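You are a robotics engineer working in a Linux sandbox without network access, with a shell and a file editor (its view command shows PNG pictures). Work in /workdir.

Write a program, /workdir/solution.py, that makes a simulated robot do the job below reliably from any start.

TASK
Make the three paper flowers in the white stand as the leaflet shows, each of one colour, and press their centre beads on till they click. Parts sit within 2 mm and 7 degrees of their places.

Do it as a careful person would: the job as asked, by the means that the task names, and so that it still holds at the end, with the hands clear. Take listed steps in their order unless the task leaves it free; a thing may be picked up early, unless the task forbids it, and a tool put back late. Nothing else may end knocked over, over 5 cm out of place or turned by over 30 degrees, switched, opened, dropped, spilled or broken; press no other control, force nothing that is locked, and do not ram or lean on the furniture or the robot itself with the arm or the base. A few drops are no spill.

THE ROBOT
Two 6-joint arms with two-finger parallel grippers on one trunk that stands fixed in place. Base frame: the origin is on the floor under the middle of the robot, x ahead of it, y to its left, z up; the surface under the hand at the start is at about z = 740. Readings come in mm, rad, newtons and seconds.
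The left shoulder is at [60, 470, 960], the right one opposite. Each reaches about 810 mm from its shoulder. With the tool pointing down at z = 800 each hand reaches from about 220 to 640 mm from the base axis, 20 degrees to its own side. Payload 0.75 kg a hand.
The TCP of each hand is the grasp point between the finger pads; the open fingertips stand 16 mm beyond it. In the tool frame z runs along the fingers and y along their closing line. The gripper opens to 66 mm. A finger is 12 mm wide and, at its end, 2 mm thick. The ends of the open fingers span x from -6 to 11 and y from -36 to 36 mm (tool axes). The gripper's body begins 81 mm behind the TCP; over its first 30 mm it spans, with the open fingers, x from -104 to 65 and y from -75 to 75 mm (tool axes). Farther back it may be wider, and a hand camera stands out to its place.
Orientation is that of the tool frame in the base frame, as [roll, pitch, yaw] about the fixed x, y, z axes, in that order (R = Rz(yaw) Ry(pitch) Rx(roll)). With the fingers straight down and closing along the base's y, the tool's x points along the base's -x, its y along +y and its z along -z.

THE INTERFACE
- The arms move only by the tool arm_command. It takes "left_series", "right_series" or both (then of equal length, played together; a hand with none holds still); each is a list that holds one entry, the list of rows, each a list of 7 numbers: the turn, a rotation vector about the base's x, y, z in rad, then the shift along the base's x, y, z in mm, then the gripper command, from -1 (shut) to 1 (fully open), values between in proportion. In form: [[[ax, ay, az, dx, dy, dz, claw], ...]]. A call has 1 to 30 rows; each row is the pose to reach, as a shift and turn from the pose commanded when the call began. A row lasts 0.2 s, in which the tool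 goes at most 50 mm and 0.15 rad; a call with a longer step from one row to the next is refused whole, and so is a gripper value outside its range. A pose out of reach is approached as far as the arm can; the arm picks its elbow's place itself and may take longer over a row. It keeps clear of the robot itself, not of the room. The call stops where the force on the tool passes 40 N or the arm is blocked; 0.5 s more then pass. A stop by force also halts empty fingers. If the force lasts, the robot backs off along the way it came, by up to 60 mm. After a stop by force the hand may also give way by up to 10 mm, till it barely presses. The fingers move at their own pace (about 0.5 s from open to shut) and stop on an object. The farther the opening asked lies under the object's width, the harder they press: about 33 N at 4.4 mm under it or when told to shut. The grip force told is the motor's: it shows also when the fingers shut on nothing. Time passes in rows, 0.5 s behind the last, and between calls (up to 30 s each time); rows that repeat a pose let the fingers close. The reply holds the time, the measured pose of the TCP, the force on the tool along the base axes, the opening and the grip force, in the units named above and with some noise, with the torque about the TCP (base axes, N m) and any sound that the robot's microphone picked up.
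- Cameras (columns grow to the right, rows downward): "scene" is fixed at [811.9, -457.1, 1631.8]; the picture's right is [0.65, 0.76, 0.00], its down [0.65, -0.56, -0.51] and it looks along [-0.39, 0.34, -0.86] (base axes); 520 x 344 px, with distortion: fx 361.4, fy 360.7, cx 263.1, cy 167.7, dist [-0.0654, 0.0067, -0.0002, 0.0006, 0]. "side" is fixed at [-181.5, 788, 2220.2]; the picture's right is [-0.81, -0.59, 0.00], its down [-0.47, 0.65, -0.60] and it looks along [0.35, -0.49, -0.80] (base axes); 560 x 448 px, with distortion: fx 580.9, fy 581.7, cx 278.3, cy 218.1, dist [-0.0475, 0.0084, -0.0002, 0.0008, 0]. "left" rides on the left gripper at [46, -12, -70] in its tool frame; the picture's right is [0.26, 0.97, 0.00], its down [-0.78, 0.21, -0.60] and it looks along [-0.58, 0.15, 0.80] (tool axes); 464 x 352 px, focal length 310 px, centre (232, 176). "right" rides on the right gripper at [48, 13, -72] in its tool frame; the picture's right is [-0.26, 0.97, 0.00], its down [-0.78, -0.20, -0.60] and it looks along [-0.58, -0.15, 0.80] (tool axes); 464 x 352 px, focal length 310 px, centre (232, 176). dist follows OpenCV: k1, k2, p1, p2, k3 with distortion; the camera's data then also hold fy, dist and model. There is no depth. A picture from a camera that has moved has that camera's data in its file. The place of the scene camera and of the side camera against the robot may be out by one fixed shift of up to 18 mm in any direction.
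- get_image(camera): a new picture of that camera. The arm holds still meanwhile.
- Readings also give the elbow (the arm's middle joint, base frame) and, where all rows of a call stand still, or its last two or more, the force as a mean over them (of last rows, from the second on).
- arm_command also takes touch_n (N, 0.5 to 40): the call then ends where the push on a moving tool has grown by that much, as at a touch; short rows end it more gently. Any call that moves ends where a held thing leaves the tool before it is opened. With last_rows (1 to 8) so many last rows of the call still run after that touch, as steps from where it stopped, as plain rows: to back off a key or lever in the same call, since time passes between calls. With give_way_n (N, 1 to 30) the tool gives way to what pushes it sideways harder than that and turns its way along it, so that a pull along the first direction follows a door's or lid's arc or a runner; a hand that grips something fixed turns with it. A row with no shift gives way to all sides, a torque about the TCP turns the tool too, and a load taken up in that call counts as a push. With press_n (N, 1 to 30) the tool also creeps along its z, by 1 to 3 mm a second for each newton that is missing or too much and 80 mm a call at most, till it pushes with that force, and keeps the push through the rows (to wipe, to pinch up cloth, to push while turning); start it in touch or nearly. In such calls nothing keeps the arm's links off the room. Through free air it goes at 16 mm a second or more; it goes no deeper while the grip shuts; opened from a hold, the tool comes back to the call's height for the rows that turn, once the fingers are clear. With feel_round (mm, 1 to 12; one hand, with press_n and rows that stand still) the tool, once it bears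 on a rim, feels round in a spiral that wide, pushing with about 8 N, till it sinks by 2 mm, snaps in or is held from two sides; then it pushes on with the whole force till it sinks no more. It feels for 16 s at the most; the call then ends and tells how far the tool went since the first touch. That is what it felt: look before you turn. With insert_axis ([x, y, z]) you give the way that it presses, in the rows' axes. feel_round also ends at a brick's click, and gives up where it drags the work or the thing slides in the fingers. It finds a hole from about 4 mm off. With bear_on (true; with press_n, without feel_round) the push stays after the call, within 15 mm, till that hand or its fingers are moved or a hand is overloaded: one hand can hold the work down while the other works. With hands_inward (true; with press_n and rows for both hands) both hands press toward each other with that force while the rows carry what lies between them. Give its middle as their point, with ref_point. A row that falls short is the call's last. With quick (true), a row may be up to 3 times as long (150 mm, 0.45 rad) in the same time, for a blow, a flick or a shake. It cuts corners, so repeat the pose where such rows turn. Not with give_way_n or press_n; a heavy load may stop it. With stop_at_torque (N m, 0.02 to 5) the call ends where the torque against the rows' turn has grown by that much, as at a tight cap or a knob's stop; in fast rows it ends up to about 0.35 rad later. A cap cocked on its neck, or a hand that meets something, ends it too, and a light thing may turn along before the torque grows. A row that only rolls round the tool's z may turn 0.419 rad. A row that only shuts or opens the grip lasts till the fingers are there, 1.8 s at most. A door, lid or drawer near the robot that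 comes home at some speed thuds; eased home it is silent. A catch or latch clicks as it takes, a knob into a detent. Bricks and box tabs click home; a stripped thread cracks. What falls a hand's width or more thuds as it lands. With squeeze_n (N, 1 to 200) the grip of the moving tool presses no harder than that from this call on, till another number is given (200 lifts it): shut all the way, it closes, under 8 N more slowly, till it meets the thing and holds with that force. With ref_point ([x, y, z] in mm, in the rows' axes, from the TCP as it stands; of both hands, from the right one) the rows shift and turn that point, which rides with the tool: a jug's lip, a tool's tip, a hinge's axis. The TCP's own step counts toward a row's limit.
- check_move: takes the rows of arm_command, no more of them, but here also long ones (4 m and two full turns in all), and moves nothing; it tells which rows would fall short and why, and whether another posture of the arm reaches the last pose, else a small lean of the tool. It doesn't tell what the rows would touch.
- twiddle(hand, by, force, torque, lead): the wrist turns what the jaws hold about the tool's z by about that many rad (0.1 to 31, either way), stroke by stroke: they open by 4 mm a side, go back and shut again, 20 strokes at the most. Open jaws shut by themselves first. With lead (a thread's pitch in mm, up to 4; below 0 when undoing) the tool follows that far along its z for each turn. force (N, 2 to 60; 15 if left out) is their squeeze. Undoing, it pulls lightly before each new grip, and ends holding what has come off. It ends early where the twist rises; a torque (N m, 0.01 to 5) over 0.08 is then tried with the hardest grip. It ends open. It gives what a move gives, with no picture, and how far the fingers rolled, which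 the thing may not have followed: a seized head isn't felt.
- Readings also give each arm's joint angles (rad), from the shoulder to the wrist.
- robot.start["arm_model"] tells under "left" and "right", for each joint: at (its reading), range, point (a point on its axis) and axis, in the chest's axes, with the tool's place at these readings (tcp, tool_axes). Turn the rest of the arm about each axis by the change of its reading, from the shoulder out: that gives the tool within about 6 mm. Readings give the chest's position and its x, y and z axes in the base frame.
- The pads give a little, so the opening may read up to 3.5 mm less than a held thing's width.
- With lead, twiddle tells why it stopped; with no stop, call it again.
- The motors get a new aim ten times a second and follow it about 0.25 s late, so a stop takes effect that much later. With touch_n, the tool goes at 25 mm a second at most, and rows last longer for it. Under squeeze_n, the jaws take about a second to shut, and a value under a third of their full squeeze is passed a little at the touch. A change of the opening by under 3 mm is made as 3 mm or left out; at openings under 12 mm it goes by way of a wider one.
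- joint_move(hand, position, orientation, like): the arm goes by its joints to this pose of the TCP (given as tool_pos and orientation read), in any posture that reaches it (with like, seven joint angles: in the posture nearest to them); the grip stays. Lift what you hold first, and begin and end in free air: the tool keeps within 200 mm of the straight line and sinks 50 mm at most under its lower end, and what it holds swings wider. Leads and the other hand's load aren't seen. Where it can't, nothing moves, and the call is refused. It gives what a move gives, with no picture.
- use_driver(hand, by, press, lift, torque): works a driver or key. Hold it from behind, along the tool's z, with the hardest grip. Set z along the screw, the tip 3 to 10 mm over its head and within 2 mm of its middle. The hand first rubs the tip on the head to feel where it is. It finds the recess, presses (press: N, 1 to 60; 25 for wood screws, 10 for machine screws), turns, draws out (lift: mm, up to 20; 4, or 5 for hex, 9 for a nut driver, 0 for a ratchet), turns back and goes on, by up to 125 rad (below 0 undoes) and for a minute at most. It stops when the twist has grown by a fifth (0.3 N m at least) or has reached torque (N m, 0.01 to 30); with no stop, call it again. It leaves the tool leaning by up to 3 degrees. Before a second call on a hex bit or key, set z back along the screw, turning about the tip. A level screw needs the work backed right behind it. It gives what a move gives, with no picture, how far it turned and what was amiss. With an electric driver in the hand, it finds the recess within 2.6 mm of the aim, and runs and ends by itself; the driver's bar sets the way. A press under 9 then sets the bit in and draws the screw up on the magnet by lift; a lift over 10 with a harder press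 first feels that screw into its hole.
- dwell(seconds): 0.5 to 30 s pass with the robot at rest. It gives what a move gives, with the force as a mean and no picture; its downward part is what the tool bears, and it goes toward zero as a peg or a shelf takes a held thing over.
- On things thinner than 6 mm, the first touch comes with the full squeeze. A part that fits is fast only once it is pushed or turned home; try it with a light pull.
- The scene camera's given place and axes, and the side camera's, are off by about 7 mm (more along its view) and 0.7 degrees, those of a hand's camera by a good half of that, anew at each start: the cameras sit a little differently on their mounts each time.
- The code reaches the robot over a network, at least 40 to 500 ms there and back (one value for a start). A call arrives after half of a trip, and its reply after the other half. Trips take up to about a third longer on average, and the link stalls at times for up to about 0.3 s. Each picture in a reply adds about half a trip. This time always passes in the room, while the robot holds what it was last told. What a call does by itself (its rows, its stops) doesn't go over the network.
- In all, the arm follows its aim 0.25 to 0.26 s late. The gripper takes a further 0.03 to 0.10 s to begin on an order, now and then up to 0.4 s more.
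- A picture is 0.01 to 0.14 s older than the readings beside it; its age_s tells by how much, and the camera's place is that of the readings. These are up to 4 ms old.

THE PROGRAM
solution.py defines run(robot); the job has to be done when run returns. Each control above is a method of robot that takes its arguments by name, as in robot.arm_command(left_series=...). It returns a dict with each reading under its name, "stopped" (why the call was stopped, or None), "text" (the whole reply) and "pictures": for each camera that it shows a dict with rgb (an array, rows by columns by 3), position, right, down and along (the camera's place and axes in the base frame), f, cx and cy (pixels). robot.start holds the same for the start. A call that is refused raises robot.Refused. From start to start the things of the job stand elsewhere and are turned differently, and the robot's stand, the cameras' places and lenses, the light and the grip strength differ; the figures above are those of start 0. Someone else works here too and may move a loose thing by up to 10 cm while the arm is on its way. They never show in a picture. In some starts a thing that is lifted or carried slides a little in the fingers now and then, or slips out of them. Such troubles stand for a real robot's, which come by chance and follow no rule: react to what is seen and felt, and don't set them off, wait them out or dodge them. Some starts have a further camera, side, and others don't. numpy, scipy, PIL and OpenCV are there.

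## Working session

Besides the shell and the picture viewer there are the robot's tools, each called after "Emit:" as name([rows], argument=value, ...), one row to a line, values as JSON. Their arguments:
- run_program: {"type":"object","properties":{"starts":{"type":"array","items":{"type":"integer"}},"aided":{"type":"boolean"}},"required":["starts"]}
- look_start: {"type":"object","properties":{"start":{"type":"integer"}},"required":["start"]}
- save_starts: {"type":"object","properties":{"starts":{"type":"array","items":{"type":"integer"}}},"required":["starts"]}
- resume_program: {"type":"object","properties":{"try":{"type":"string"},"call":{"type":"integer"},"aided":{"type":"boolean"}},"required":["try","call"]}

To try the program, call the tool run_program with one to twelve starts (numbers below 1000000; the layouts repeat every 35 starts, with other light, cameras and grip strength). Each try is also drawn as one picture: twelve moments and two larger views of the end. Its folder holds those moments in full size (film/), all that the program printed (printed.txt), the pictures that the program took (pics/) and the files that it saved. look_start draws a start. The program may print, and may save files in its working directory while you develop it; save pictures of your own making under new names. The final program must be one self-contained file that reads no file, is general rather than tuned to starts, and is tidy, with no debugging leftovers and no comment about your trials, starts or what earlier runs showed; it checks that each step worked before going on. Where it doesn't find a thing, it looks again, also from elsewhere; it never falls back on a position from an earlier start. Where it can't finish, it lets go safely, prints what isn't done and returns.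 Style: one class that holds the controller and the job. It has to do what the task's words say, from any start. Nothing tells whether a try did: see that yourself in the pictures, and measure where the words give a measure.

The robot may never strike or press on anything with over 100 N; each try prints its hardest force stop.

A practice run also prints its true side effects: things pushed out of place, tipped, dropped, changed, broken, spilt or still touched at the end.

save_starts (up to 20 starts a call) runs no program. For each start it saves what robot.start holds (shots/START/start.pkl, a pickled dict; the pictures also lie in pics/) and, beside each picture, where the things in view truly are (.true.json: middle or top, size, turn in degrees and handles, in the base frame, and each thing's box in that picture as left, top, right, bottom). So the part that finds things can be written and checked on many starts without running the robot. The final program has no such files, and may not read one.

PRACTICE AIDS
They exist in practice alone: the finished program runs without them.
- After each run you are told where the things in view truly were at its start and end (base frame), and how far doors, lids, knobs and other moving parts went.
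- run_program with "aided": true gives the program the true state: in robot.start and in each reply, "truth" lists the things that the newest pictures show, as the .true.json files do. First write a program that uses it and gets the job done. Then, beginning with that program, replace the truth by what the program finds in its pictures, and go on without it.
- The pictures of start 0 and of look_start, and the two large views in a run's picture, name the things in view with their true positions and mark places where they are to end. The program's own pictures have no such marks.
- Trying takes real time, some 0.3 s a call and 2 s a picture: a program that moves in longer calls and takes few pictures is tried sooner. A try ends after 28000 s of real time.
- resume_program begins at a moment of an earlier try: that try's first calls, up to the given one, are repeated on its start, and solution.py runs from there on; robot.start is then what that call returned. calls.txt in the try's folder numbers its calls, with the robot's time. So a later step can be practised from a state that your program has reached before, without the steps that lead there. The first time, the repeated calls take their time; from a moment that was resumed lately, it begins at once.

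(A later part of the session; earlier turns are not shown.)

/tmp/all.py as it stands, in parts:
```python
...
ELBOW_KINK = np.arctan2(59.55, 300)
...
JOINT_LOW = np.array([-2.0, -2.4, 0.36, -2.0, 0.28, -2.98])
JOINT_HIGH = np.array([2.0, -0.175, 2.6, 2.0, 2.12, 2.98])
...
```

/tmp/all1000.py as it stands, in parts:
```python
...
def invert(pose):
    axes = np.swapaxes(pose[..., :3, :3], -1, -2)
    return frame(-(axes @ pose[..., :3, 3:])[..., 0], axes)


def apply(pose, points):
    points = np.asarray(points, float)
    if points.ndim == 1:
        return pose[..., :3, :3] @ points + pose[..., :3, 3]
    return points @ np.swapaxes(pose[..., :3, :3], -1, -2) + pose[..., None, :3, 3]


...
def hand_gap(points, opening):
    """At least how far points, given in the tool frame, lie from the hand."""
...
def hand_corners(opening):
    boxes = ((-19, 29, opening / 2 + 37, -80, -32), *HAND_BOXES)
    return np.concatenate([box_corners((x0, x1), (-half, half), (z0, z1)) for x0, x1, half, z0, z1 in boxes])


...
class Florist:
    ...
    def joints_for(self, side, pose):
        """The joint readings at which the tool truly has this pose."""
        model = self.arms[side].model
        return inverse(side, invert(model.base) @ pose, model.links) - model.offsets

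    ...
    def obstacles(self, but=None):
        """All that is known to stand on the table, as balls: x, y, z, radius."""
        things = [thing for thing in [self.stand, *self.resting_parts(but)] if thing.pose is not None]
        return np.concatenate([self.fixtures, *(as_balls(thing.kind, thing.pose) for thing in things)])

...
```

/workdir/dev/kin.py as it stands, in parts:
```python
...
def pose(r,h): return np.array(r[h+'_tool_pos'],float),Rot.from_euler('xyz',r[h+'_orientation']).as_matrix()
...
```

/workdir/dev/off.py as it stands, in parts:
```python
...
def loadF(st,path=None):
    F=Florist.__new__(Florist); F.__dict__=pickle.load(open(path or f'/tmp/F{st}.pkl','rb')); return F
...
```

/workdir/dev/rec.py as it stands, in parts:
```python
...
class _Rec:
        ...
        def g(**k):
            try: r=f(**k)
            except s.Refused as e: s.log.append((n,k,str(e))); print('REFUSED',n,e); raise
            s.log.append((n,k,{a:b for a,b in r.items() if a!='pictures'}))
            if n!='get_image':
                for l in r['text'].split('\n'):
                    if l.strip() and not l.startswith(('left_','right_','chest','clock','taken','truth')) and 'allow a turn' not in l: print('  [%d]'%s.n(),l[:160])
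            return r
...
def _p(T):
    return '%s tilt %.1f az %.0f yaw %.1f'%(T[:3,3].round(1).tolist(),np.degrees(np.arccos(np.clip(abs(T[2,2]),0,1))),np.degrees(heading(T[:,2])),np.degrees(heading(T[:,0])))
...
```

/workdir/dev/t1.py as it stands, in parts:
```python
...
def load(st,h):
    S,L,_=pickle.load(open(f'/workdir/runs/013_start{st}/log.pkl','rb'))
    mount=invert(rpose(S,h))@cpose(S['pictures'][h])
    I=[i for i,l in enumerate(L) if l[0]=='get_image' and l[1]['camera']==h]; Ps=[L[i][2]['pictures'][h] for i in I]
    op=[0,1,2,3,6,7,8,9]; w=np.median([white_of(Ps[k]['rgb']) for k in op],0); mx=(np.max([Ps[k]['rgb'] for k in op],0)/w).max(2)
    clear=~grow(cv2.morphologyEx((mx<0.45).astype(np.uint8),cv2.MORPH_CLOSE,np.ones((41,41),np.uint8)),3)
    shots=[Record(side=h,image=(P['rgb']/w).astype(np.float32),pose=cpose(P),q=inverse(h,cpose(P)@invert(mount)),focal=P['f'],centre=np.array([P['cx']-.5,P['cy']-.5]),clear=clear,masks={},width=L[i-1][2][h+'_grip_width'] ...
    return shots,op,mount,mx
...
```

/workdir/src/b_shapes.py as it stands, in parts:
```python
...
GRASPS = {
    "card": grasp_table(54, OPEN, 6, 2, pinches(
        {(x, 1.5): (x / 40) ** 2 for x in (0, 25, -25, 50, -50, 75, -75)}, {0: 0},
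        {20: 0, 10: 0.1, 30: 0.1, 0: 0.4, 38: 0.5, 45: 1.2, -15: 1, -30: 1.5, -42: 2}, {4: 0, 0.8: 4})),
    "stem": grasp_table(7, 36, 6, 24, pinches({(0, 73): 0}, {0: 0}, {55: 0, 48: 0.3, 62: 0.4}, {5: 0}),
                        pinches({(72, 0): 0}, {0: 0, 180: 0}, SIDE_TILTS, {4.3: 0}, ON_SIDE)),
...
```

```bash
cd /workdir && python3 - <<'EOF'
exec(open('/workdir/dev/off.py').read())
F=loadF(13,'states/H13.pkl')
P=[p for p in F.parts if p.kind=='middle' and p.colour=='yellow'][0]; G=GRASPS[P.kind]; O=F.obstacles(P)
print(_p(F.stand.pose),[ _p(b) for b in F.boards])
T=(P.pose@G.symmetry@G.poses[:,None]).reshape(-1,4,4); h='left'; q=F.joints_for(h,T); sp=np.minimum(q-JOINT_LOW,JOINT_HIGH-q).min(1)
for k in np.nonzero(sp>-.02)[0]:
    L=apply(invert(T[k]),O[:,:3]); g=hand_gap(L,G.gape)-O[:,3]; i=g.argmin(); 
    if g[i]>-4.4: print(_p(T[k]),'%.2f %.1f'%(sp[k],g[i]),O[i],L[i],'low %.1f'%apply(T[k],hand_corners(G.gape))[:,2].min())
st=pickle.load(open('shots/0/start.pkl','rb')); print([j['range'] for j in st['arm_model']['left']['joints']] if 'joints' in st['arm_model']['left'] else st['arm_model']['left']); print(np.pi/2-ELBOW_KINK,ELBOW_KINK)
EOF
```

```text
[476.0, -74.0, 787.0] tilt 0.0 az 0 yaw 90.0 ['[484.0, 202.0, 0.0] tilt 0.0 az 0 yaw 0.3', '[474.0, -352.0, 0.0] tilt 0.0 az 0 yaw 0.6']
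[576.4, 16.5, 762.6] tilt 30.0 az -63 yaw -63.0 -0.02 -4.2 [506.    18.92 783.     4.5 ] [-19.34  61.58 -34.77] low 780.8
[574.3, 13.1, 759.6] tilt 30.0 az -33 yaw -33.0 0.02 -1.8 [506.   -21.48 783.     4.5 ] [-21.6   66.2  -39.54] low 777.8
[573.3, 13.8, 762.6] tilt 30.0 az -33 yaw -33.0 0.03 -1.3 [506.   -21.48 783.     4.5 ] [-22.1   66.2  -36.36] low 780.8
[574.1, 13.3, 759.0] tilt 34.0 az -33 yaw -33.0 0.07 -3.8 [506.   -21.48 783.     4.5 ] [-18.32  66.2  -41.25] low 772.7
[573.2, 13.8, 762.0] tilt 34.0 az -33 yaw -33.0 0.08 -3.8 [506.   -21.48 783.     4.5 ] [-19.1   66.2  -38.16] low 775.7
[573.1, 13.9, 761.5] tilt 38.0 az -33 yaw -33.0 0.12 -4.1 [506.  -13.4 783.    4.5] [-19.41  59.42 -42.48] low 765.6
[572.3, 11.9, 762.0] tilt 34.0 az -18 yaw -18.0 0.02 -3.7 [446.   27.  783.    4.5] [-91.74  24.61 -87.15] low 775.7
[578.5, 16.2, 757.7] tilt 43.0 az -78 yaw -78.0 -0.02 -1.3 [506.   27.  783.    4.5] [ -1.52  68.69 -36.07] low 749.7
[578.3, 17.5, 760.7] tilt 43.0 az -78 yaw -78.0 -0.01 -1.3 [506.   27.  783.    4.5] [ -2.59  68.69 -32.96] low 752.7
[578.9, 14.4, 756.4] tilt 50.0 az -78 yaw -78.0 -0.01 -2.0 [566.5  182.79 759.     2.  ] [-105.51  -22.99 -129.85] low 731.7
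[578.4, 17.0, 759.4] tilt 50.0 az -78 yaw -78.0 0.01 -1.9 [566.5  182.79 759.     2.  ] [-106.07  -22.99 -125.85] low 734.7
[579.2, 13.1, 757.2] tilt 60.0 az -78 yaw -78.0 -0.01 -3.0 [572.43 120.46 750.5    3.  ] [-59.02 -15.78 -88.79] low 709.4
[577.7, 19.9, 757.6] tilt 45.0 az -78 yaw -78.0 0.01 -1.3 [506.   27.  783.    4.5] [  2.47  68.69 -33.47] low 744.9
[577.6, 20.7, 755.6] tilt 55.0 az -78 yaw -78.0 0.01 -2.0 [557.04 190.25 759.     2.  ] [ -94.83  -15.29 -141.27] low 719.3
{'at': [0.89692, 0.2536, 0.0, 1.44478, 0.00122, 1.46381, 0.89204], 'range': [[-3.05433, 3.05433], [-1.81514, 1.22173], [0.0, 0.0], [0.03491, 3.10669], [-3.05433, 3.05433], [-1.8326, 2.19911], [-3.05433, 3.05433]], 'point': [[60.0, 470.0, -48.0], [60.0, 470.0, 0.0], [60.0, 470.0, 0.0], [143.0, 366.1, 275.5], [266.7, 211.1, 250.0], [328.6, 133.6, 237.3], [327.2, 135.2, 132.5]], 'axis': [[0.0, 0.0, -1.0], [0.7814, 0.624, 0.0], [0.0, 0.0, 0.0], [0.7814, 0.624, 0.0], [-0.619, 0.775, 0.1273], [0.7813, 0.6242, -0.0012], [0.0138, -0.0154, 0.9998]], 'slides': [False, False, False, False, False, False, False], 'tcp': [326.0, 136.7, 37.6], 'tool_axes': [[-0.9999, 0.0038, 0.0131], [0.004, 0.9999, 0.0153], [-0.013, 0.0154, -0.9998]]}
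1.3748434898066828 0.1959528369882137
```

```bash
cd /workdir; wc -l src/*.py dev/*.py | tail -70; cat dev/mk.sh; cat dev/full.py; cat dev/rec.py
```

```text
     4 src/z_run.py
    76 dev/base.py
    37 dev/base2.py
    32 dev/cal1.py
    44 dev/cal2.py
    44 dev/cal3.py
    12 dev/e1.py
    24 dev/e10.py
    26 dev/e11.py
    28 dev/e12.py
    22 dev/e13.py
    31 dev/e14.py
    28 dev/e15.py
    35 dev/e2.py
    26 dev/e3.py
    23 dev/e4.py
    14 dev/e5.py
    37 dev/e6.py
    17 dev/e7.py
     9 dev/e8.py
    26 dev/e9.py
    80 dev/fake.py
     2 dev/full.py
     7 dev/gl.py
    33 dev/kin.py
    16 dev/lay.py
     9 dev/lg.py
    13 dev/mont.py
    36 dev/off.py
    16 dev/plot.py
    65 dev/rec.py
    12 dev/rect.py
    44 dev/shape.py
     4 dev/show.py
    11 dev/sum.py
    26 dev/t1.py
    15 dev/t10.py
    15 dev/t11.py
    15 dev/t12.py
    11 dev/t13.py
    23 dev/t14.py
    14 dev/t15.py
    20 dev/t16.py
     5 dev/t17.py
    17 dev/t18.py
     8 dev/t19.py
    34 dev/t2.py
     6 dev/t20.py
    15 dev/t21.py
    26 dev/t22.py
    20 dev/t23.py
    19 dev/t24.py
    40 dev/t25.py
    23 dev/t26.py
    13 dev/t27.py
    29 dev/t3.py
    10 dev/t30.py
     8 dev/t31.py
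    12 dev/t32.py
     7 dev/t33.py
    15 dev/t4.py
    19 dev/t5.py
     9 dev/t6.py
    16 dev/t7.py
    13 dev/t8.py
    13 dev/t9.py
     8 dev/up.py
    72 dev/views.py
    71 dev/vis0.py
  3660 total
#!/bin/bash
cd /workdir; cat src/[a-y]*.py dev/rec.py "$@" > solution.py; python3 -m py_compile solution.py
def run(robot):
    _work(Florist(_Rec(robot)))

import pickle as _pickle, time as _time, sys as _sys, traceback as _tb
np.set_printoptions(suppress=True,linewidth=200)
class _Rec:
    def __init__(s,r,first=0): s._r=r; s.start=r.start; s.Refused=r.Refused; s.log=[]; s.notes=[]; s.shots=[]; s.marks={}; s.t0=_time.time(); s.first=first
    def n(s): return s.first+len(s.log)
    def __getattr__(s,n):
        f=getattr(s._r,n)
        def g(**k):
            try: r=f(**k)
            except s.Refused as e: s.log.append((n,k,str(e))); print('REFUSED',n,e); raise
            s.log.append((n,k,{a:b for a,b in r.items() if a!='pictures'}))
            if n!='get_image':
                for l in r['text'].split('\n'):
                    if l.strip() and not l.startswith(('left_','right_','chest','clock','taken','truth')) and 'allow a turn' not in l: print('  [%d]'%s.n(),l[:160])
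            return r
        return g
def _light(s): return Record(**{**vars(s),'image':s.image.astype(np.float16),'masks':{}})
def _snapshot(F):
    d=dict(F.__dict__); d['robot']=None; d['overview']=[1]; d['reply']=None; d['plain']=None
    keep={h:a.shot for h,a in F.arms.items()}
    for a in F.arms.values(): a.shot=a.shot and _light(a.shot)
    b=_pickle.dumps(d)
    for h,a in F.arms.items(): a.shot=keep[h]
    return b
def _restore(folder,call):
    F=Florist.__new__(Florist); base=_pickle.load(open(folder+'/base.pkl','rb')); F.__dict__=_pickle.loads(_pickle.load(open(folder+'/marks.pkl','rb'))[call]); F.overview,F.plain=base
    for s in F.overview+[a.shot for a in F.arms.values()]: s.image=s.image.astype(np.float32)
    return F
def _resume(robot,folder,call):
    F=_restore('/workdir/runs/'+folder,call); F.robot=_Rec(robot,call); F.take_readings(robot.start); return F
def _save(F):
    r=F.robot
    _pickle.dump(([_light(s) for s in F.overview],F.plain),open('base.pkl','wb')); r.marks['end']=_snapshot(F); _pickle.dump(r.marks,open('marks.pkl','wb'))
    _pickle.dump(r.shots,open('shots.pkl','wb')); _pickle.dump((None,r.log,r.notes),open('log.pkl','wb'))
    print('calls',r.n(),'pics',len(r.shots),'clock',F.reply['clock'],'real s',round(_time.time()-r.t0),'cpu',round(_time.process_time()))
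def _p(T):
    return '%s tilt %.1f az %.0f yaw %.1f'%(T[:3,3].round(1).tolist(),np.degrees(np.arccos(np.clip(abs(T[2,2]),0,1))),np.degrees(heading(T[:,2])),np.degrees(heading(T[:,0])))
_look=Florist.look
def _look2(self,side):
    s=_look(self,side); r=self.robot; s.call=r.n(); h=self.arms[side].held
    im=cv2.imencode('.png',np.clip(s.image*self.arms[side].white+.5,0,255).astype(np.uint8))[1]
    r.shots.append(Record(**{**vars(s),'image':im,'white':self.arms[side].white,'clear':np.packbits(s.clear),'masks':{},'held':h and (h.part.kind,h.part.colour,h.pose.copy()),'by':_sys._getframe(1).f_code.co_name}))
    print('   pic %d call %d %s %s'%(len(r.shots)-1,s.call,side,r.shots[-1].by)) if r.shots[-1].by!='look_round' else None
    return s
Florist.look=_look2
_advance=Florist.advance
def _advance2(self,kind,flower):
    r=self.robot; r.marks[r.n()]=_snapshot(self); print('== call %d t %.0f %s %s'%(r.n(),self.reply['clock'],kind,flower and flower.colour))
    return _advance(self,kind,flower)
Florist.advance=_advance2
_glide=Florist.glide
def _glide2(self,side,goal,point=FINGERTIPS,pace=8.0,rest=1):
    a=self.arms[side]; j0=a.joints; aim0=a.aim; m0=apply(self.tool_pose(side),point)-apply(goal,point); _glide(self,side,goal,point,pace,rest)
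    self.robot.notes.append(dict(call=self.robot.n(),side=side,m0=m0,m1=apply(self.tool_pose(side),point)-apply(goal,point),rest=rest,j0=j0,j1=a.joints,aim0=aim0,aim=a.aim,goal=goal,point=point))
Florist.glide=_glide2
def _work(F):
    """runs the job with the printout in a file, and shows only its essentials"""
    out=_sys.stdout; _sys.stdout=open('trace.txt','w',buffering=1)
    try: F.work()
    except Exception: _tb.print_exc(file=_sys.stdout)
    finally:
        _save(F); _sys.stdout.close(); _sys.stdout=out
        L=open('trace.txt').read().split('\n'); T=[l[:110] for l in L if l.startswith(('Trouble','A ','The three','calls','Traceback'))]+[l for l in L if l.startswith('Not done')][:1]
        print('\n'.join(T[-8:]))
```

```bash
cd /workdir; cat src/a_geometry.py src/b_shapes.py
```

```text
"""Assembles the three paper flowers in their stand.

Lengths are in mm and angles in rad; a pose is a 4 x 4 matrix in the base frame.
"""
from collections import Counter
from itertools import chain
from types import SimpleNamespace as Record

import cv2
import numpy as np
from scipy.optimize import least_squares, linear_sum_assignment
from scipy.spatial import ConvexHull
from scipy.spatial.transform import Rotation

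# ---------------------------------------------------------------- the robot

SIDES = ("left", "right")
MIRROR = {"left": 1.0, "right": -1.0}
SHOULDER = {side: np.array([60.0, 470.0 * MIRROR[side], 960.0]) for side in SIDES}
LINKS = np.array([305.85, 300.0, 199.75])
ELBOW_KINK = np.arctan2(59.55, 300)
TOOL_AXES = np.array([[0.0, 0.0, 1.0], [0.0, 1.0, 0.0], [-1.0, 0.0, 0.0]])
UP = np.array([0.0, 0.0, 1.0])
OPEN = 66.0
TABLE_Z = 740.0
BOARD_Z = 748.0
# The joint angles that are used: short of the stops, of a straight elbow and of a straight wrist.
JOINT_LOW = np.array([-2.0, -2.4, 0.36, -2.0, 0.28, -2.98])
JOINT_HIGH = np.array([2.0, -0.175, 2.6, 2.0, 2.12, 2.98])
# How stiff the joints are, in N m a rad.
STIFFNESS = np.array([43.0, 265.0, 227.0, 10.0, 37.0, 10.0])


def rotation(axis, angle):
    """Rotation matrices about the x (0), y (1) or z (2) axis."""
    angle = np.asarray(angle, float)
    i, j = (axis + 1) % 3, (axis + 2) % 3
    matrix = np.zeros(angle.shape + (3, 3))
    matrix[..., axis, axis] = 1
    matrix[..., i, i] = matrix[..., j, j] = np.cos(angle)
    matrix[..., j, i] = np.sin(angle)
    matrix[..., i, j] = -np.sin(angle)
    return matrix


def turn(vector):
    return Rotation.from_rotvec(vector).as_matrix()


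def turn_between(start, end):
    """The rotation vector that takes one pose's orientation to another's."""
    return Rotation.from_matrix(end[:3, :3] @ start[:3, :3].T).as_rotvec()


def frame(position=(0.0, 0.0, 0.0), axes=np.eye(3)):
    position, axes = np.asarray(position, float), np.asarray(axes, float)
    pose = np.zeros(np.broadcast_shapes(position.shape[:-1], axes.shape[:-2]) + (4, 4))
    pose[..., :3, :3], pose[..., :3, 3], pose[..., 3, 3] = axes, position, 1
    return pose


def invert(pose):
    axes = np.swapaxes(pose[..., :3, :3], -1, -2)
    return frame(-(axes @ pose[..., :3, 3:])[..., 0], axes)


def apply(pose, points):
    points = np.asarray(points, float)
    if points.ndim == 1:
        return pose[..., :3, :3] @ points + pose[..., :3, 3]
    return points @ np.swapaxes(pose[..., :3, :3], -1, -2) + pose[..., None, :3, 3]


def shifted(pose, shift):
    return frame(pose[..., :3, 3] + shift, pose[..., :3, :3])


def length(vectors):
    return np.linalg.norm(vectors, axis=-1)


def unit(vectors):
    return vectors / length(vectors)[..., None]


def wrap(angle, period=2 * np.pi):
    return (angle + period / 2) % period - period / 2


def heading(vector):
    return np.arctan2(vector[..., 1], vector[..., 0])


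def leaning(azimuth, tilt):
    """Tool axes with the fingers tilted toward the azimuth and the camera on their upper side."""
    return rotation(2, azimuth) @ rotation(1, -np.asarray(tilt)) @ np.diag([1.0, -1.0, -1.0])


def forward(side, joints, links=LINKS):
    """The tool's pose for waist, shoulder, elbow, forearm roll, wrist pitch and tool roll."""
    q = np.moveaxis(np.asarray(joints, float), -1, 0)
    waist = rotation(2, q[0])
    upper, fore = waist @ rotation(1, q[1]), waist @ rotation(1, q[1] + q[2])
    axes = fore @ rotation(0, q[3]) @ rotation(1, q[4]) @ rotation(0, q[5]) @ TOOL_AXES
    reach = links[0] * upper[..., 0] + links[1] * fore[..., 0] + links[2] * axes[..., 2]
    return frame(SHOULDER[side] + reach, axes)


def inverse(side, pose, links=LINKS):
    """Joint angles for a pose; one that is out of reach gives a straight elbow."""
    wrist = pose[..., :3, 3] - links[2] * pose[..., :3, 2] - SHOULDER[side]
    cosine = (length(wrist) ** 2 - links[0] ** 2 - links[1] ** 2) / (2 * links[0] * links[1])
    bend = np.arccos(np.clip(cosine, -1, 1))
    rise = (np.arctan2(wrist[..., 2], length(wrist[..., :2]))
            + np.arctan2(links[1] * np.sin(bend), links[0] + links[1] * np.cos(bend)))
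    fore = rotation(2, heading(wrist)) @ rotation(1, bend - rise)
    m = np.swapaxes(fore, -1, -2) @ pose[..., :3, :3] @ TOOL_AXES.T
    return np.stack([heading(wrist), -rise, bend, np.arctan2(m[..., 1, 0], -m[..., 2, 0]),
                     np.arccos(np.clip(m[..., 0, 0], -1, 1)), np.arctan2(m[..., 0, 1], m[..., 0, 2])], -1)


def joint_readings(side, q):
    """The robot's own seven joint readings for the six angles used here."""
    sign = -MIRROR[side]
    return [float(a) for a in (sign * q[0], q[1] + np.pi / 2 - ELBOW_KINK, 0, q[2] + ELBOW_KINK,
                               sign * q[3], q[4], sign * q[5])]


def jacobian(side, joints):
    """How the tool's place (3) and orientation (3) change with each joint."""
    here, nudged = forward(side, joints), forward(side, joints + 1e-5 * np.eye(6))
    turns = Rotation.from_matrix(nudged[:, :3, :3] @ here[:3, :3].T).as_rotvec()
    return np.c_[nudged[:, :3, 3] - here[:3, 3], turns].T / 1e-5


def read_joints(reply, side):
    """The six joint angles, with their coarse steps filled in from the tool's finer position."""
    a, sign = reply[side + "_joint angles"], -MIRROR[side]
    joints = np.array([sign * a[0], a[1] - np.pi / 2 + ELBOW_KINK, a[3] - ELBOW_KINK, sign * a[4], a[5], sign * a[6]])
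    gap = reply[side + "_tool_pos"] - forward(side, joints)[:3, 3]
    return joints + np.linalg.pinv(jacobian(side, joints)[:3], 1e-3) @ gap


def strain(joints, slack=0.0):
    """Grows as a posture nears the end of what the arm does well; infinite beyond it and the slack."""
    spare = np.minimum(joints - JOINT_LOW, JOINT_HIGH - joints) + slack
    cost = np.exp(-np.maximum(spare, 0) / [0.1, 0.04, 0.15, 0.5, 0.15, 0.05]).sum(-1)
    return np.where(spare.min(-1) > 0, cost, np.inf)


def within_reach(side, pose, reach=585.0):
    """The pose, drawn back toward the shoulder till the wrist is within a reach of it."""
    wrist = pose[:3, 3] - LINKS[2] * pose[:3, 2] - SHOULDER[side]
    excess = length(wrist[:2]) - np.sqrt(reach ** 2 - wrist[2] ** 2)
    return shifted(pose, -max(excess, 0) * unit(wrist * [1, 1, 0]))


def joint_loads(side, joints):
    """By how much the arm's weight makes each joint lead its command, and how much friction can add or take."""
    fore = LINKS[1] * np.cos(joints[1] + joints[2])
    wrist = fore + LINKS[0] * np.cos(joints[1])
    sag = [0, 0.0366 * wrist, 0.0247 * fore, 0, 0, 0] - jacobian(side, joints)[2] * [0, 0.0052, 0.0106, 0.032, 0.0233, 0]
    return sag / 1000, np.array([4.5, 2.7 + 0.0208 * wrist, 8.2, 2.0, 2.1, 4.8]) / 1000


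def after_friction(joints, commands, band, seconds):
    """Where joints with dry friction come to rest under new commands: the mean and the variance.

    A joint sticks, and only creeps, while its lead over the command is within the band.
    """
    middle, half = band.mean(0), (band[1] - band[0]) / 2
    pull = joints - commands - middle
    slips = 0.5 + 0.5 * np.tanh((np.abs(pull) - 1.2 * half) / (0.05 * half + 0.0014))
    stuck, slid = pull * np.exp(-seconds / 20), np.sign(pull) * half * np.exp(-max(seconds - 1.2, 0) / 20)
    scatter = np.array([1.1, 1.5, 2.2, 1.0, 1.2, 1.5]) / 1000
    return (commands + middle + stuck + slips * (slid - stuck),
            slips * scatter ** 2 + slips * (1 - slips) * (slid - stuck) ** 2)

# ---------------------------------------------------------------- the parts

# Each colour's hue (degrees) and least strength in the plane of log(red / green) and log(blue / green).
TINTS = {"purple": (66, 0.17), "pink": (24, 0.16), "yellow": (-78, 0.31), "green": (-126, 0.25),
         "wood": (-48, 0.2), "brown": (-39, 0.22)}
COLOURS = ("pink", "yellow", "purple")
SIXTH = np.pi / 3
STAND_Z = 787.0
CARD_Z = 756.0
BOARD_HALF = (140.0, 125.0)
STAND_HALF = (105.0, 34.0)
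PEGS = (((-88, 0, 88), (-82, 0, 82)), ((-44, 26, 96), (0,)))
PITCH = 70.0
RECESS = 3.0
STEM = 126.0
SHOULDER_Z = 100.0
BLOCK = 22.0


def ring(radius, height, x=0.0, count=24):
    angles = np.arange(count) * 2 * np.pi / count
    return np.stack([x + radius * np.cos(angles), radius * np.sin(angles), np.full(count, float(height))], 1)


def rings(*profile):
    return np.concatenate([ring(radius, height) for radius, height in profile])


def box_corners(xs, ys, zs):
    return np.array([(x, y, z) for x in xs for y in ys for z in zs], float)


def balls(points, radius):
    return np.c_[points, np.full(len(points), float(radius))]


def make_shape(solids, sheets=(), holes=(), **facts):
    """A silhouette model: convex solids, thin sheets (polygons) and holes (pairs of rings).

    Its balls (x, y, z, radius), given among the facts, stand for it as an obstacle.
    """
    pieces = [*solids, *sheets, *(rim for hole in holes for rim in hole)]
    points = np.concatenate(pieces)
    low, high = points.min(0), points.max(0)
    return Record(points=points, hull=points[ConvexHull(points).vertices], cuts=np.cumsum([len(piece) for piece in pieces])[:-1],
                  solids=len(solids), sheets=len(sheets), centre=(low + high) / 2, size=float((high - low).max()), **facts)


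def petal_shape(radii, half_angles, heights, hub):
    """Six petals, the first along x, round a hub with a hole."""
    sheets = []
    for k in range(6):
        angles = k * SIXTH + np.outer(half_angles, np.linspace(-1, 1, 5))
        grid = np.stack([radii[:, None] * np.cos(angles), radii[:, None] * np.sin(angles),
                         np.broadcast_to(heights[:, None], angles.shape)], -1)
        sheets += [np.concatenate([inner, outer[::-1]]) for inner, outer in zip(grid, grid[1:])]
    body = np.r_[balls(ring(radii[-1] - 2, heights[-1] - 2, count=30), 2),
                 balls(ring(radii[4] - 2, heights[4] - 1, count=18), 2), balls(ring(4, 3, count=3), 3)]
    return make_shape([rings((7, 0), (7, hub))], sheets, [(ring(2.95, 0), ring(2.95, hub))],
                      radius=radii[-1], height=max(heights[-1], hub), hub=hub, balls=body)


def cup_shape(radius, height, foot, curve, slit, corner, bluntness, bulge):
    t = np.array([0, .2, .4, .58, .7, .8, .88, .94, .98, 1])
    radii = 6.5 + (radius - 6.5) * (t + bulge * t * (1 - t))
    gap = np.interp(t, [0, corner], [slit, slit / 4])
    rounding = np.sqrt(np.clip(1 - np.clip((t - corner) / (1 - corner), 0, 1) ** bluntness, 0, 1))
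    return petal_shape(radii, (SIXTH / 2 - gap / 2 / radii) * rounding, foot + (height - foot) * t ** curve, 5.0)


def collar_shape():
    t = np.array([0, .15, .3, .5, .65, .78, .87, .94, .98, 1])
    along = 6.5 + 20.5 * t
    across = 6.62 * np.clip(np.sin(np.pi * (0.07 + 0.93 * t)), 0, 1) ** 0.47
    return petal_shape(np.hypot(along, across), np.arctan2(across, along), 6 + 1.8 * t ** 2, 7.8)


def bead_shape(radius=7.5, waist=11.0, height=18.5):
    dome = [(radius * np.cos(a), waist + (height - waist) * np.sin(a)) for a in np.linspace(0, 1.45, 7)]
    return make_shape([rings((radius - 0.2, 0), (radius, 0.4), *dome)], radius=radius, height=height,
                      balls=balls(box_corners([0], [0], [6.5, 11.5]), 8))


def stem_shape():
    """The green stalk; its wooden pin counts as an obstacle only."""
    solids = [rings((3.1, 0), (3.5, 0.5), (3.5, 92)), rings((3.5, 92), (7, SHOULDER_Z - 0.5), (7, SHOULDER_Z))]
    body = np.r_[balls(box_corners([0], [0], np.arange(3, STEM, 6)), 3.7), [[0, 0, SHOULDER_Z - 3, 7]]]
    return make_shape(solids, radius=3.5, height=STEM, balls=body)


def card_shape():
    holes = [(ring(5.5, 0, x), ring(5.5, 3, x)) for x in (-PITCH, 0, PITCH)]
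    return make_shape([box_corners((-98, 98), (-27, 27), (0, 3))], holes=holes, radius=27.0, height=3.0,
                      balls=balls(box_corners(np.linspace(-95, 95, 25), np.linspace(-24, 24, 5), [0]), 3.5))


def stand_shape():
    """The stand, with its origin in the middle of its top."""
    xs, ys, zs = np.linspace(-101, 101, 26), np.linspace(-30, 30, 9), (-4, -16, -28, -40)
    body = np.r_[box_corners(xs, ys[[0, -1]], zs), box_corners(xs[[0, -1]], ys[1:-1], zs), box_corners(xs[1:-1:2], ys[2:-2:2], [-4])]
    return make_shape([box_corners((-105, 105), (-34, 34), (-1, 0))], balls=balls(body, 4.5))


SHAPES = {
    "stand": stand_shape(),
    "card": card_shape(),
    "stem": stem_shape(),
    "bead": bead_shape(),
    "collar": collar_shape(),
    "large": cup_shape(28.0, 13, 2.08, 2.04, 2.0, 0.48, 4.07, 0.60),
    "middle": cup_shape(21.5, 13, 1.77, 2.01, 1.1, 0.51, 3.47, 0.55),
    "small": cup_shape(15.5, 12, 2.45, 2.34, 1.0, 0.58, 3.51, 0.47),
}
CUPS = ("large", "middle", "small")


def as_balls(kind, pose):
    body = SHAPES[kind].balls
    return np.c_[apply(pose, body[:, :3]), body[:, 3]]


def finger_shape(opening, roots=True):
    """Both fingers in the tool frame: a wedge each, and the block that it grows from."""
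    pieces = [np.r_[box_corners((-1.4, 8.7), (0, 0.2), (16,)), box_corners((-18.9, 18.7), (4.5, 22.1), (-34,))]]
    if roots:
        pieces.append(np.r_[box_corners((-15, 20), (7, 37), (-32,)), box_corners((-15, 29), (7, 37), (-52,))])
    return make_shape([(piece + [0, opening / 2, 0]) * [1, sign, 1] for piece in pieces for sign in (1, -1)])


# The hand behind the fingers, as boxes (x from, x to, half width, z from, z to): slides, camera, bracket, wrist.
HAND_BOXES = ((-32, 32, 75, -115, -78), (20, 68, 36, -115, -60), (-106, -20, 26, -142, -88), (-45, 45, 50, -245, -111))


def hand_gap(points, opening):
    """At least how far points, given in the tool frame, lie from the hand."""
    x, y, z = points[..., 0], np.abs(points[..., 1]), points[..., 2]
    back, out = 16 - z, y - opening / 2
    gap = np.max([-back, back - 52, 0.98 * (x - 8.7 - 0.2 * back), 0.94 * (-1.4 - 0.35 * back - x),
                  -out, 0.92 * (out - 2 - 0.41 * back)], 0)
    for x0, x1, half, z0, z1 in ((-19, 29, opening / 2 + 37, -80, -32), *HAND_BOXES):
        beyond = np.maximum([np.maximum(x0 - x, x - x1), y - half, np.maximum(z0 - z, z - z1)], 0)
        gap = np.minimum(gap, np.sqrt((beyond ** 2).sum(0)))
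    return gap


def hand_corners(opening):
    boxes = ((-19, 29, opening / 2 + 37, -80, -32), *HAND_BOXES)
    return np.concatenate([box_corners((x0, x1), (-half, half), (z0, z1)) for x0, x1, half, z0, z1 in boxes])


def finger_ends(opening):
    """Corners of the two fingertips and of the fingers a little way up."""
    corners = np.r_[box_corners((-1.4, 8.7), (0, 2), (16,)), box_corners((-4.9, 10.7), (0, 6), (6,))] + [0, opening / 2, 0]
    return np.r_[corners, corners * [1, -1, 1]]


def pinch_point(tilt, depth):
    """The middle of the fingers' faces at a height above their lowest corner, in the frame of the tilted tool."""
    outline = np.array([[-18.9, 0, -34], [-1.4, 0, 16], [8.7, 0, 16], [18.7, 0, -34], [-18.9, 0, -34]])
    heights = outline @ leaning(0, tilt)[2]
    heights -= heights.min() + depth
    return np.mean([a + (b - a) * ha / (ha - hb)
                    for a, b, ha, hb in zip(outline, outline[1:], heights, heights[1:]) if ha * hb < 0], 0)


def pinches(places, spins, tilts, depths, lie=np.eye(4)):
    """Tool poses in the frame of a part that lies a certain way, each with a cost.

    Places (x and z), spins and tilts (degrees), and depths (of the fingertips under the place) map to costs.
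    """
    return [(invert(lie) @ frame([x, 0, z], leaning(np.radians(spin), np.radians(tilt)))
             @ frame(-pinch_point(np.radians(tilt), depth)), places[x, z] + spins[spin] + tilts[tilt] + depths[depth])
            for x, z in places for spin in spins for tilt in tilts for depth in depths]


def petal_pinches(height, spins, depths):
    """Grasps across a cup or collar: the usual ones, and some with the very fingertips for a part that leans."""
    tilts = {30: 0, 23: 0.15, 34: 0.1, 38: 0.25, 15: 0.6, 43: 0.6, 50: 1.2, 5: 1.5, 60: 2.5, -10: 3}
    return pinches({(0, height): 0}, spins, tilts, depths) + [
        (frame(height * UP, leaning(np.radians(spin), np.radians(tilt))) @ frame([-3.6, 0, -11.5]), spins[spin] + 2 + abs(tilt - 40) / 30)
        for spin in spins for tilt in (-40, -25, 45, 55, 65, 75, 85, 95)]


def grasp_table(width, gape, squeeze, turns, upright, lying=()):
    """The ways to hold a part, which looks the same so many times in a full turn."""
    poses, costs = map(np.array, zip(*upright, *lying))
    return Record(width=width, gape=gape, squeeze=squeeze, poses=poses, costs=costs,
                  lying=np.arange(len(costs)) >= len(upright),
                  symmetry=frame(axes=rotation(2, np.arange(turns) * 2 * np.pi / turns)))


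ON_SIDE = frame(axes=rotation(1, np.pi / 2))
SIDE_TILTS = {-50: 0.3, -42: 0.1, -33: 0, -22: 0, 0: 0, 20: 0, 32: 0, 42: 0.1, 50: 0.4}
GRASPS = {
    "card": grasp_table(54, OPEN, 6, 2, pinches(
        {(x, 1.5): (x / 40) ** 2 for x in (0, 25, -25, 50, -50, 75, -75)}, {0: 0},
        {20: 0, 10: 0.1, 30: 0.1, 0: 0.4, 38: 0.5, 45: 1.2, -15: 1, -30: 1.5, -42: 2}, {4: 0, 0.8: 4})),
    "stem": grasp_table(7, 36, 6, 24, pinches({(0, 73): 0}, {0: 0}, {55: 0, 48: 0.3, 62: 0.4}, {5: 0}),
                        pinches({(72, 0): 0}, {0: 0, 180: 0}, SIDE_TILTS, {4.3: 0}, ON_SIDE)),
    "bead": grasp_table(15, 30, 15, 24,
                        pinches({(0, 10): 0}, {0: 0}, {30: 0, 22: 0.2, 38: 0.2, 12: 0.7, 45: 0.8, 53: 2.0}, {4: 0}),
                        pinches({(8, 0): 0, (10, 0): 0.4}, {0: 0, 180: 0}, SIDE_TILTS, {4.5: 0}, ON_SIDE)),
    "collar": grasp_table(54, OPEN, 5, 6, petal_pinches(7.3, {30: 0}, {4.5: 0, 3: 1})),
    **{kind: grasp_table(2 * SHAPES[kind].radius, min(2 * SHAPES[kind].radius + 14, OPEN), 5, 6,
                         petal_pinches(SHAPES[kind].height - 1, {30: 0, 0: 0.1, 15: 1, 45: 1}, {7: 0, 4: 0.7}))
       for kind in CUPS},
}

# The parts of a flower in the leaflet's order: height over the stem's foot, turn from the stand's row,
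# and how far over that height the part is let go.
STACK = {"stem": (0.0, 0.0, 0.0), "collar": (100.0, SIXTH / 2, 3.0), "large": (107.8, 0.0, 4.0),
         "middle": (110.8, SIXTH / 2, 7.0), "small": (113.8, 0.0, 7.5), "bead": (116.8, 0.0, 0.0)}
# Each flower's colour, its place along the stand's row, which runs to the robot's left, and its hole's depth.
FLOWERS = (("pink", PITCH, 39.0), ("purple", -PITCH, 39.0), ("yellow", 0.0, 21.0))
ROUND = ("stem", "bead")
NAMES = {"card": "card", "stem": "stem", "collar": "collar", "bead": "bead", **{kind: kind + " cup" for kind in CUPS}}
# How deep a stem is led into its hole, how far over the table a part is let go, and the cost of one more grasp.
ENTRY = 14.0
DROP = 1.5
RELAY = 5.0
TRIES_PER_GRASP = 2
# The share of a part's outline that may disagree with a close picture.
FAIR_MISS = {"card": 0.15, "stem": 0.3, "bead": 0.25, "collar": 0.18, **dict.fromkeys(CUPS, 0.15)}


def side_axes(kind, direction):
    """The axes of a stem or bead that lies on its side, with its top toward a direction."""
    return rotation(2, direction) @ rotation(1, np.pi / 2 - 0.035 * (kind == "stem"))


def leans_at(kind, rest):
    """The leans from which a part falls into a rest."""
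    return np.radians([0] if rest[2, 2] < 0.5 or kind in ("card", "stem") else [0, -12, 12, -23, 23] + [-38, 38] * (kind != "bead"))
```

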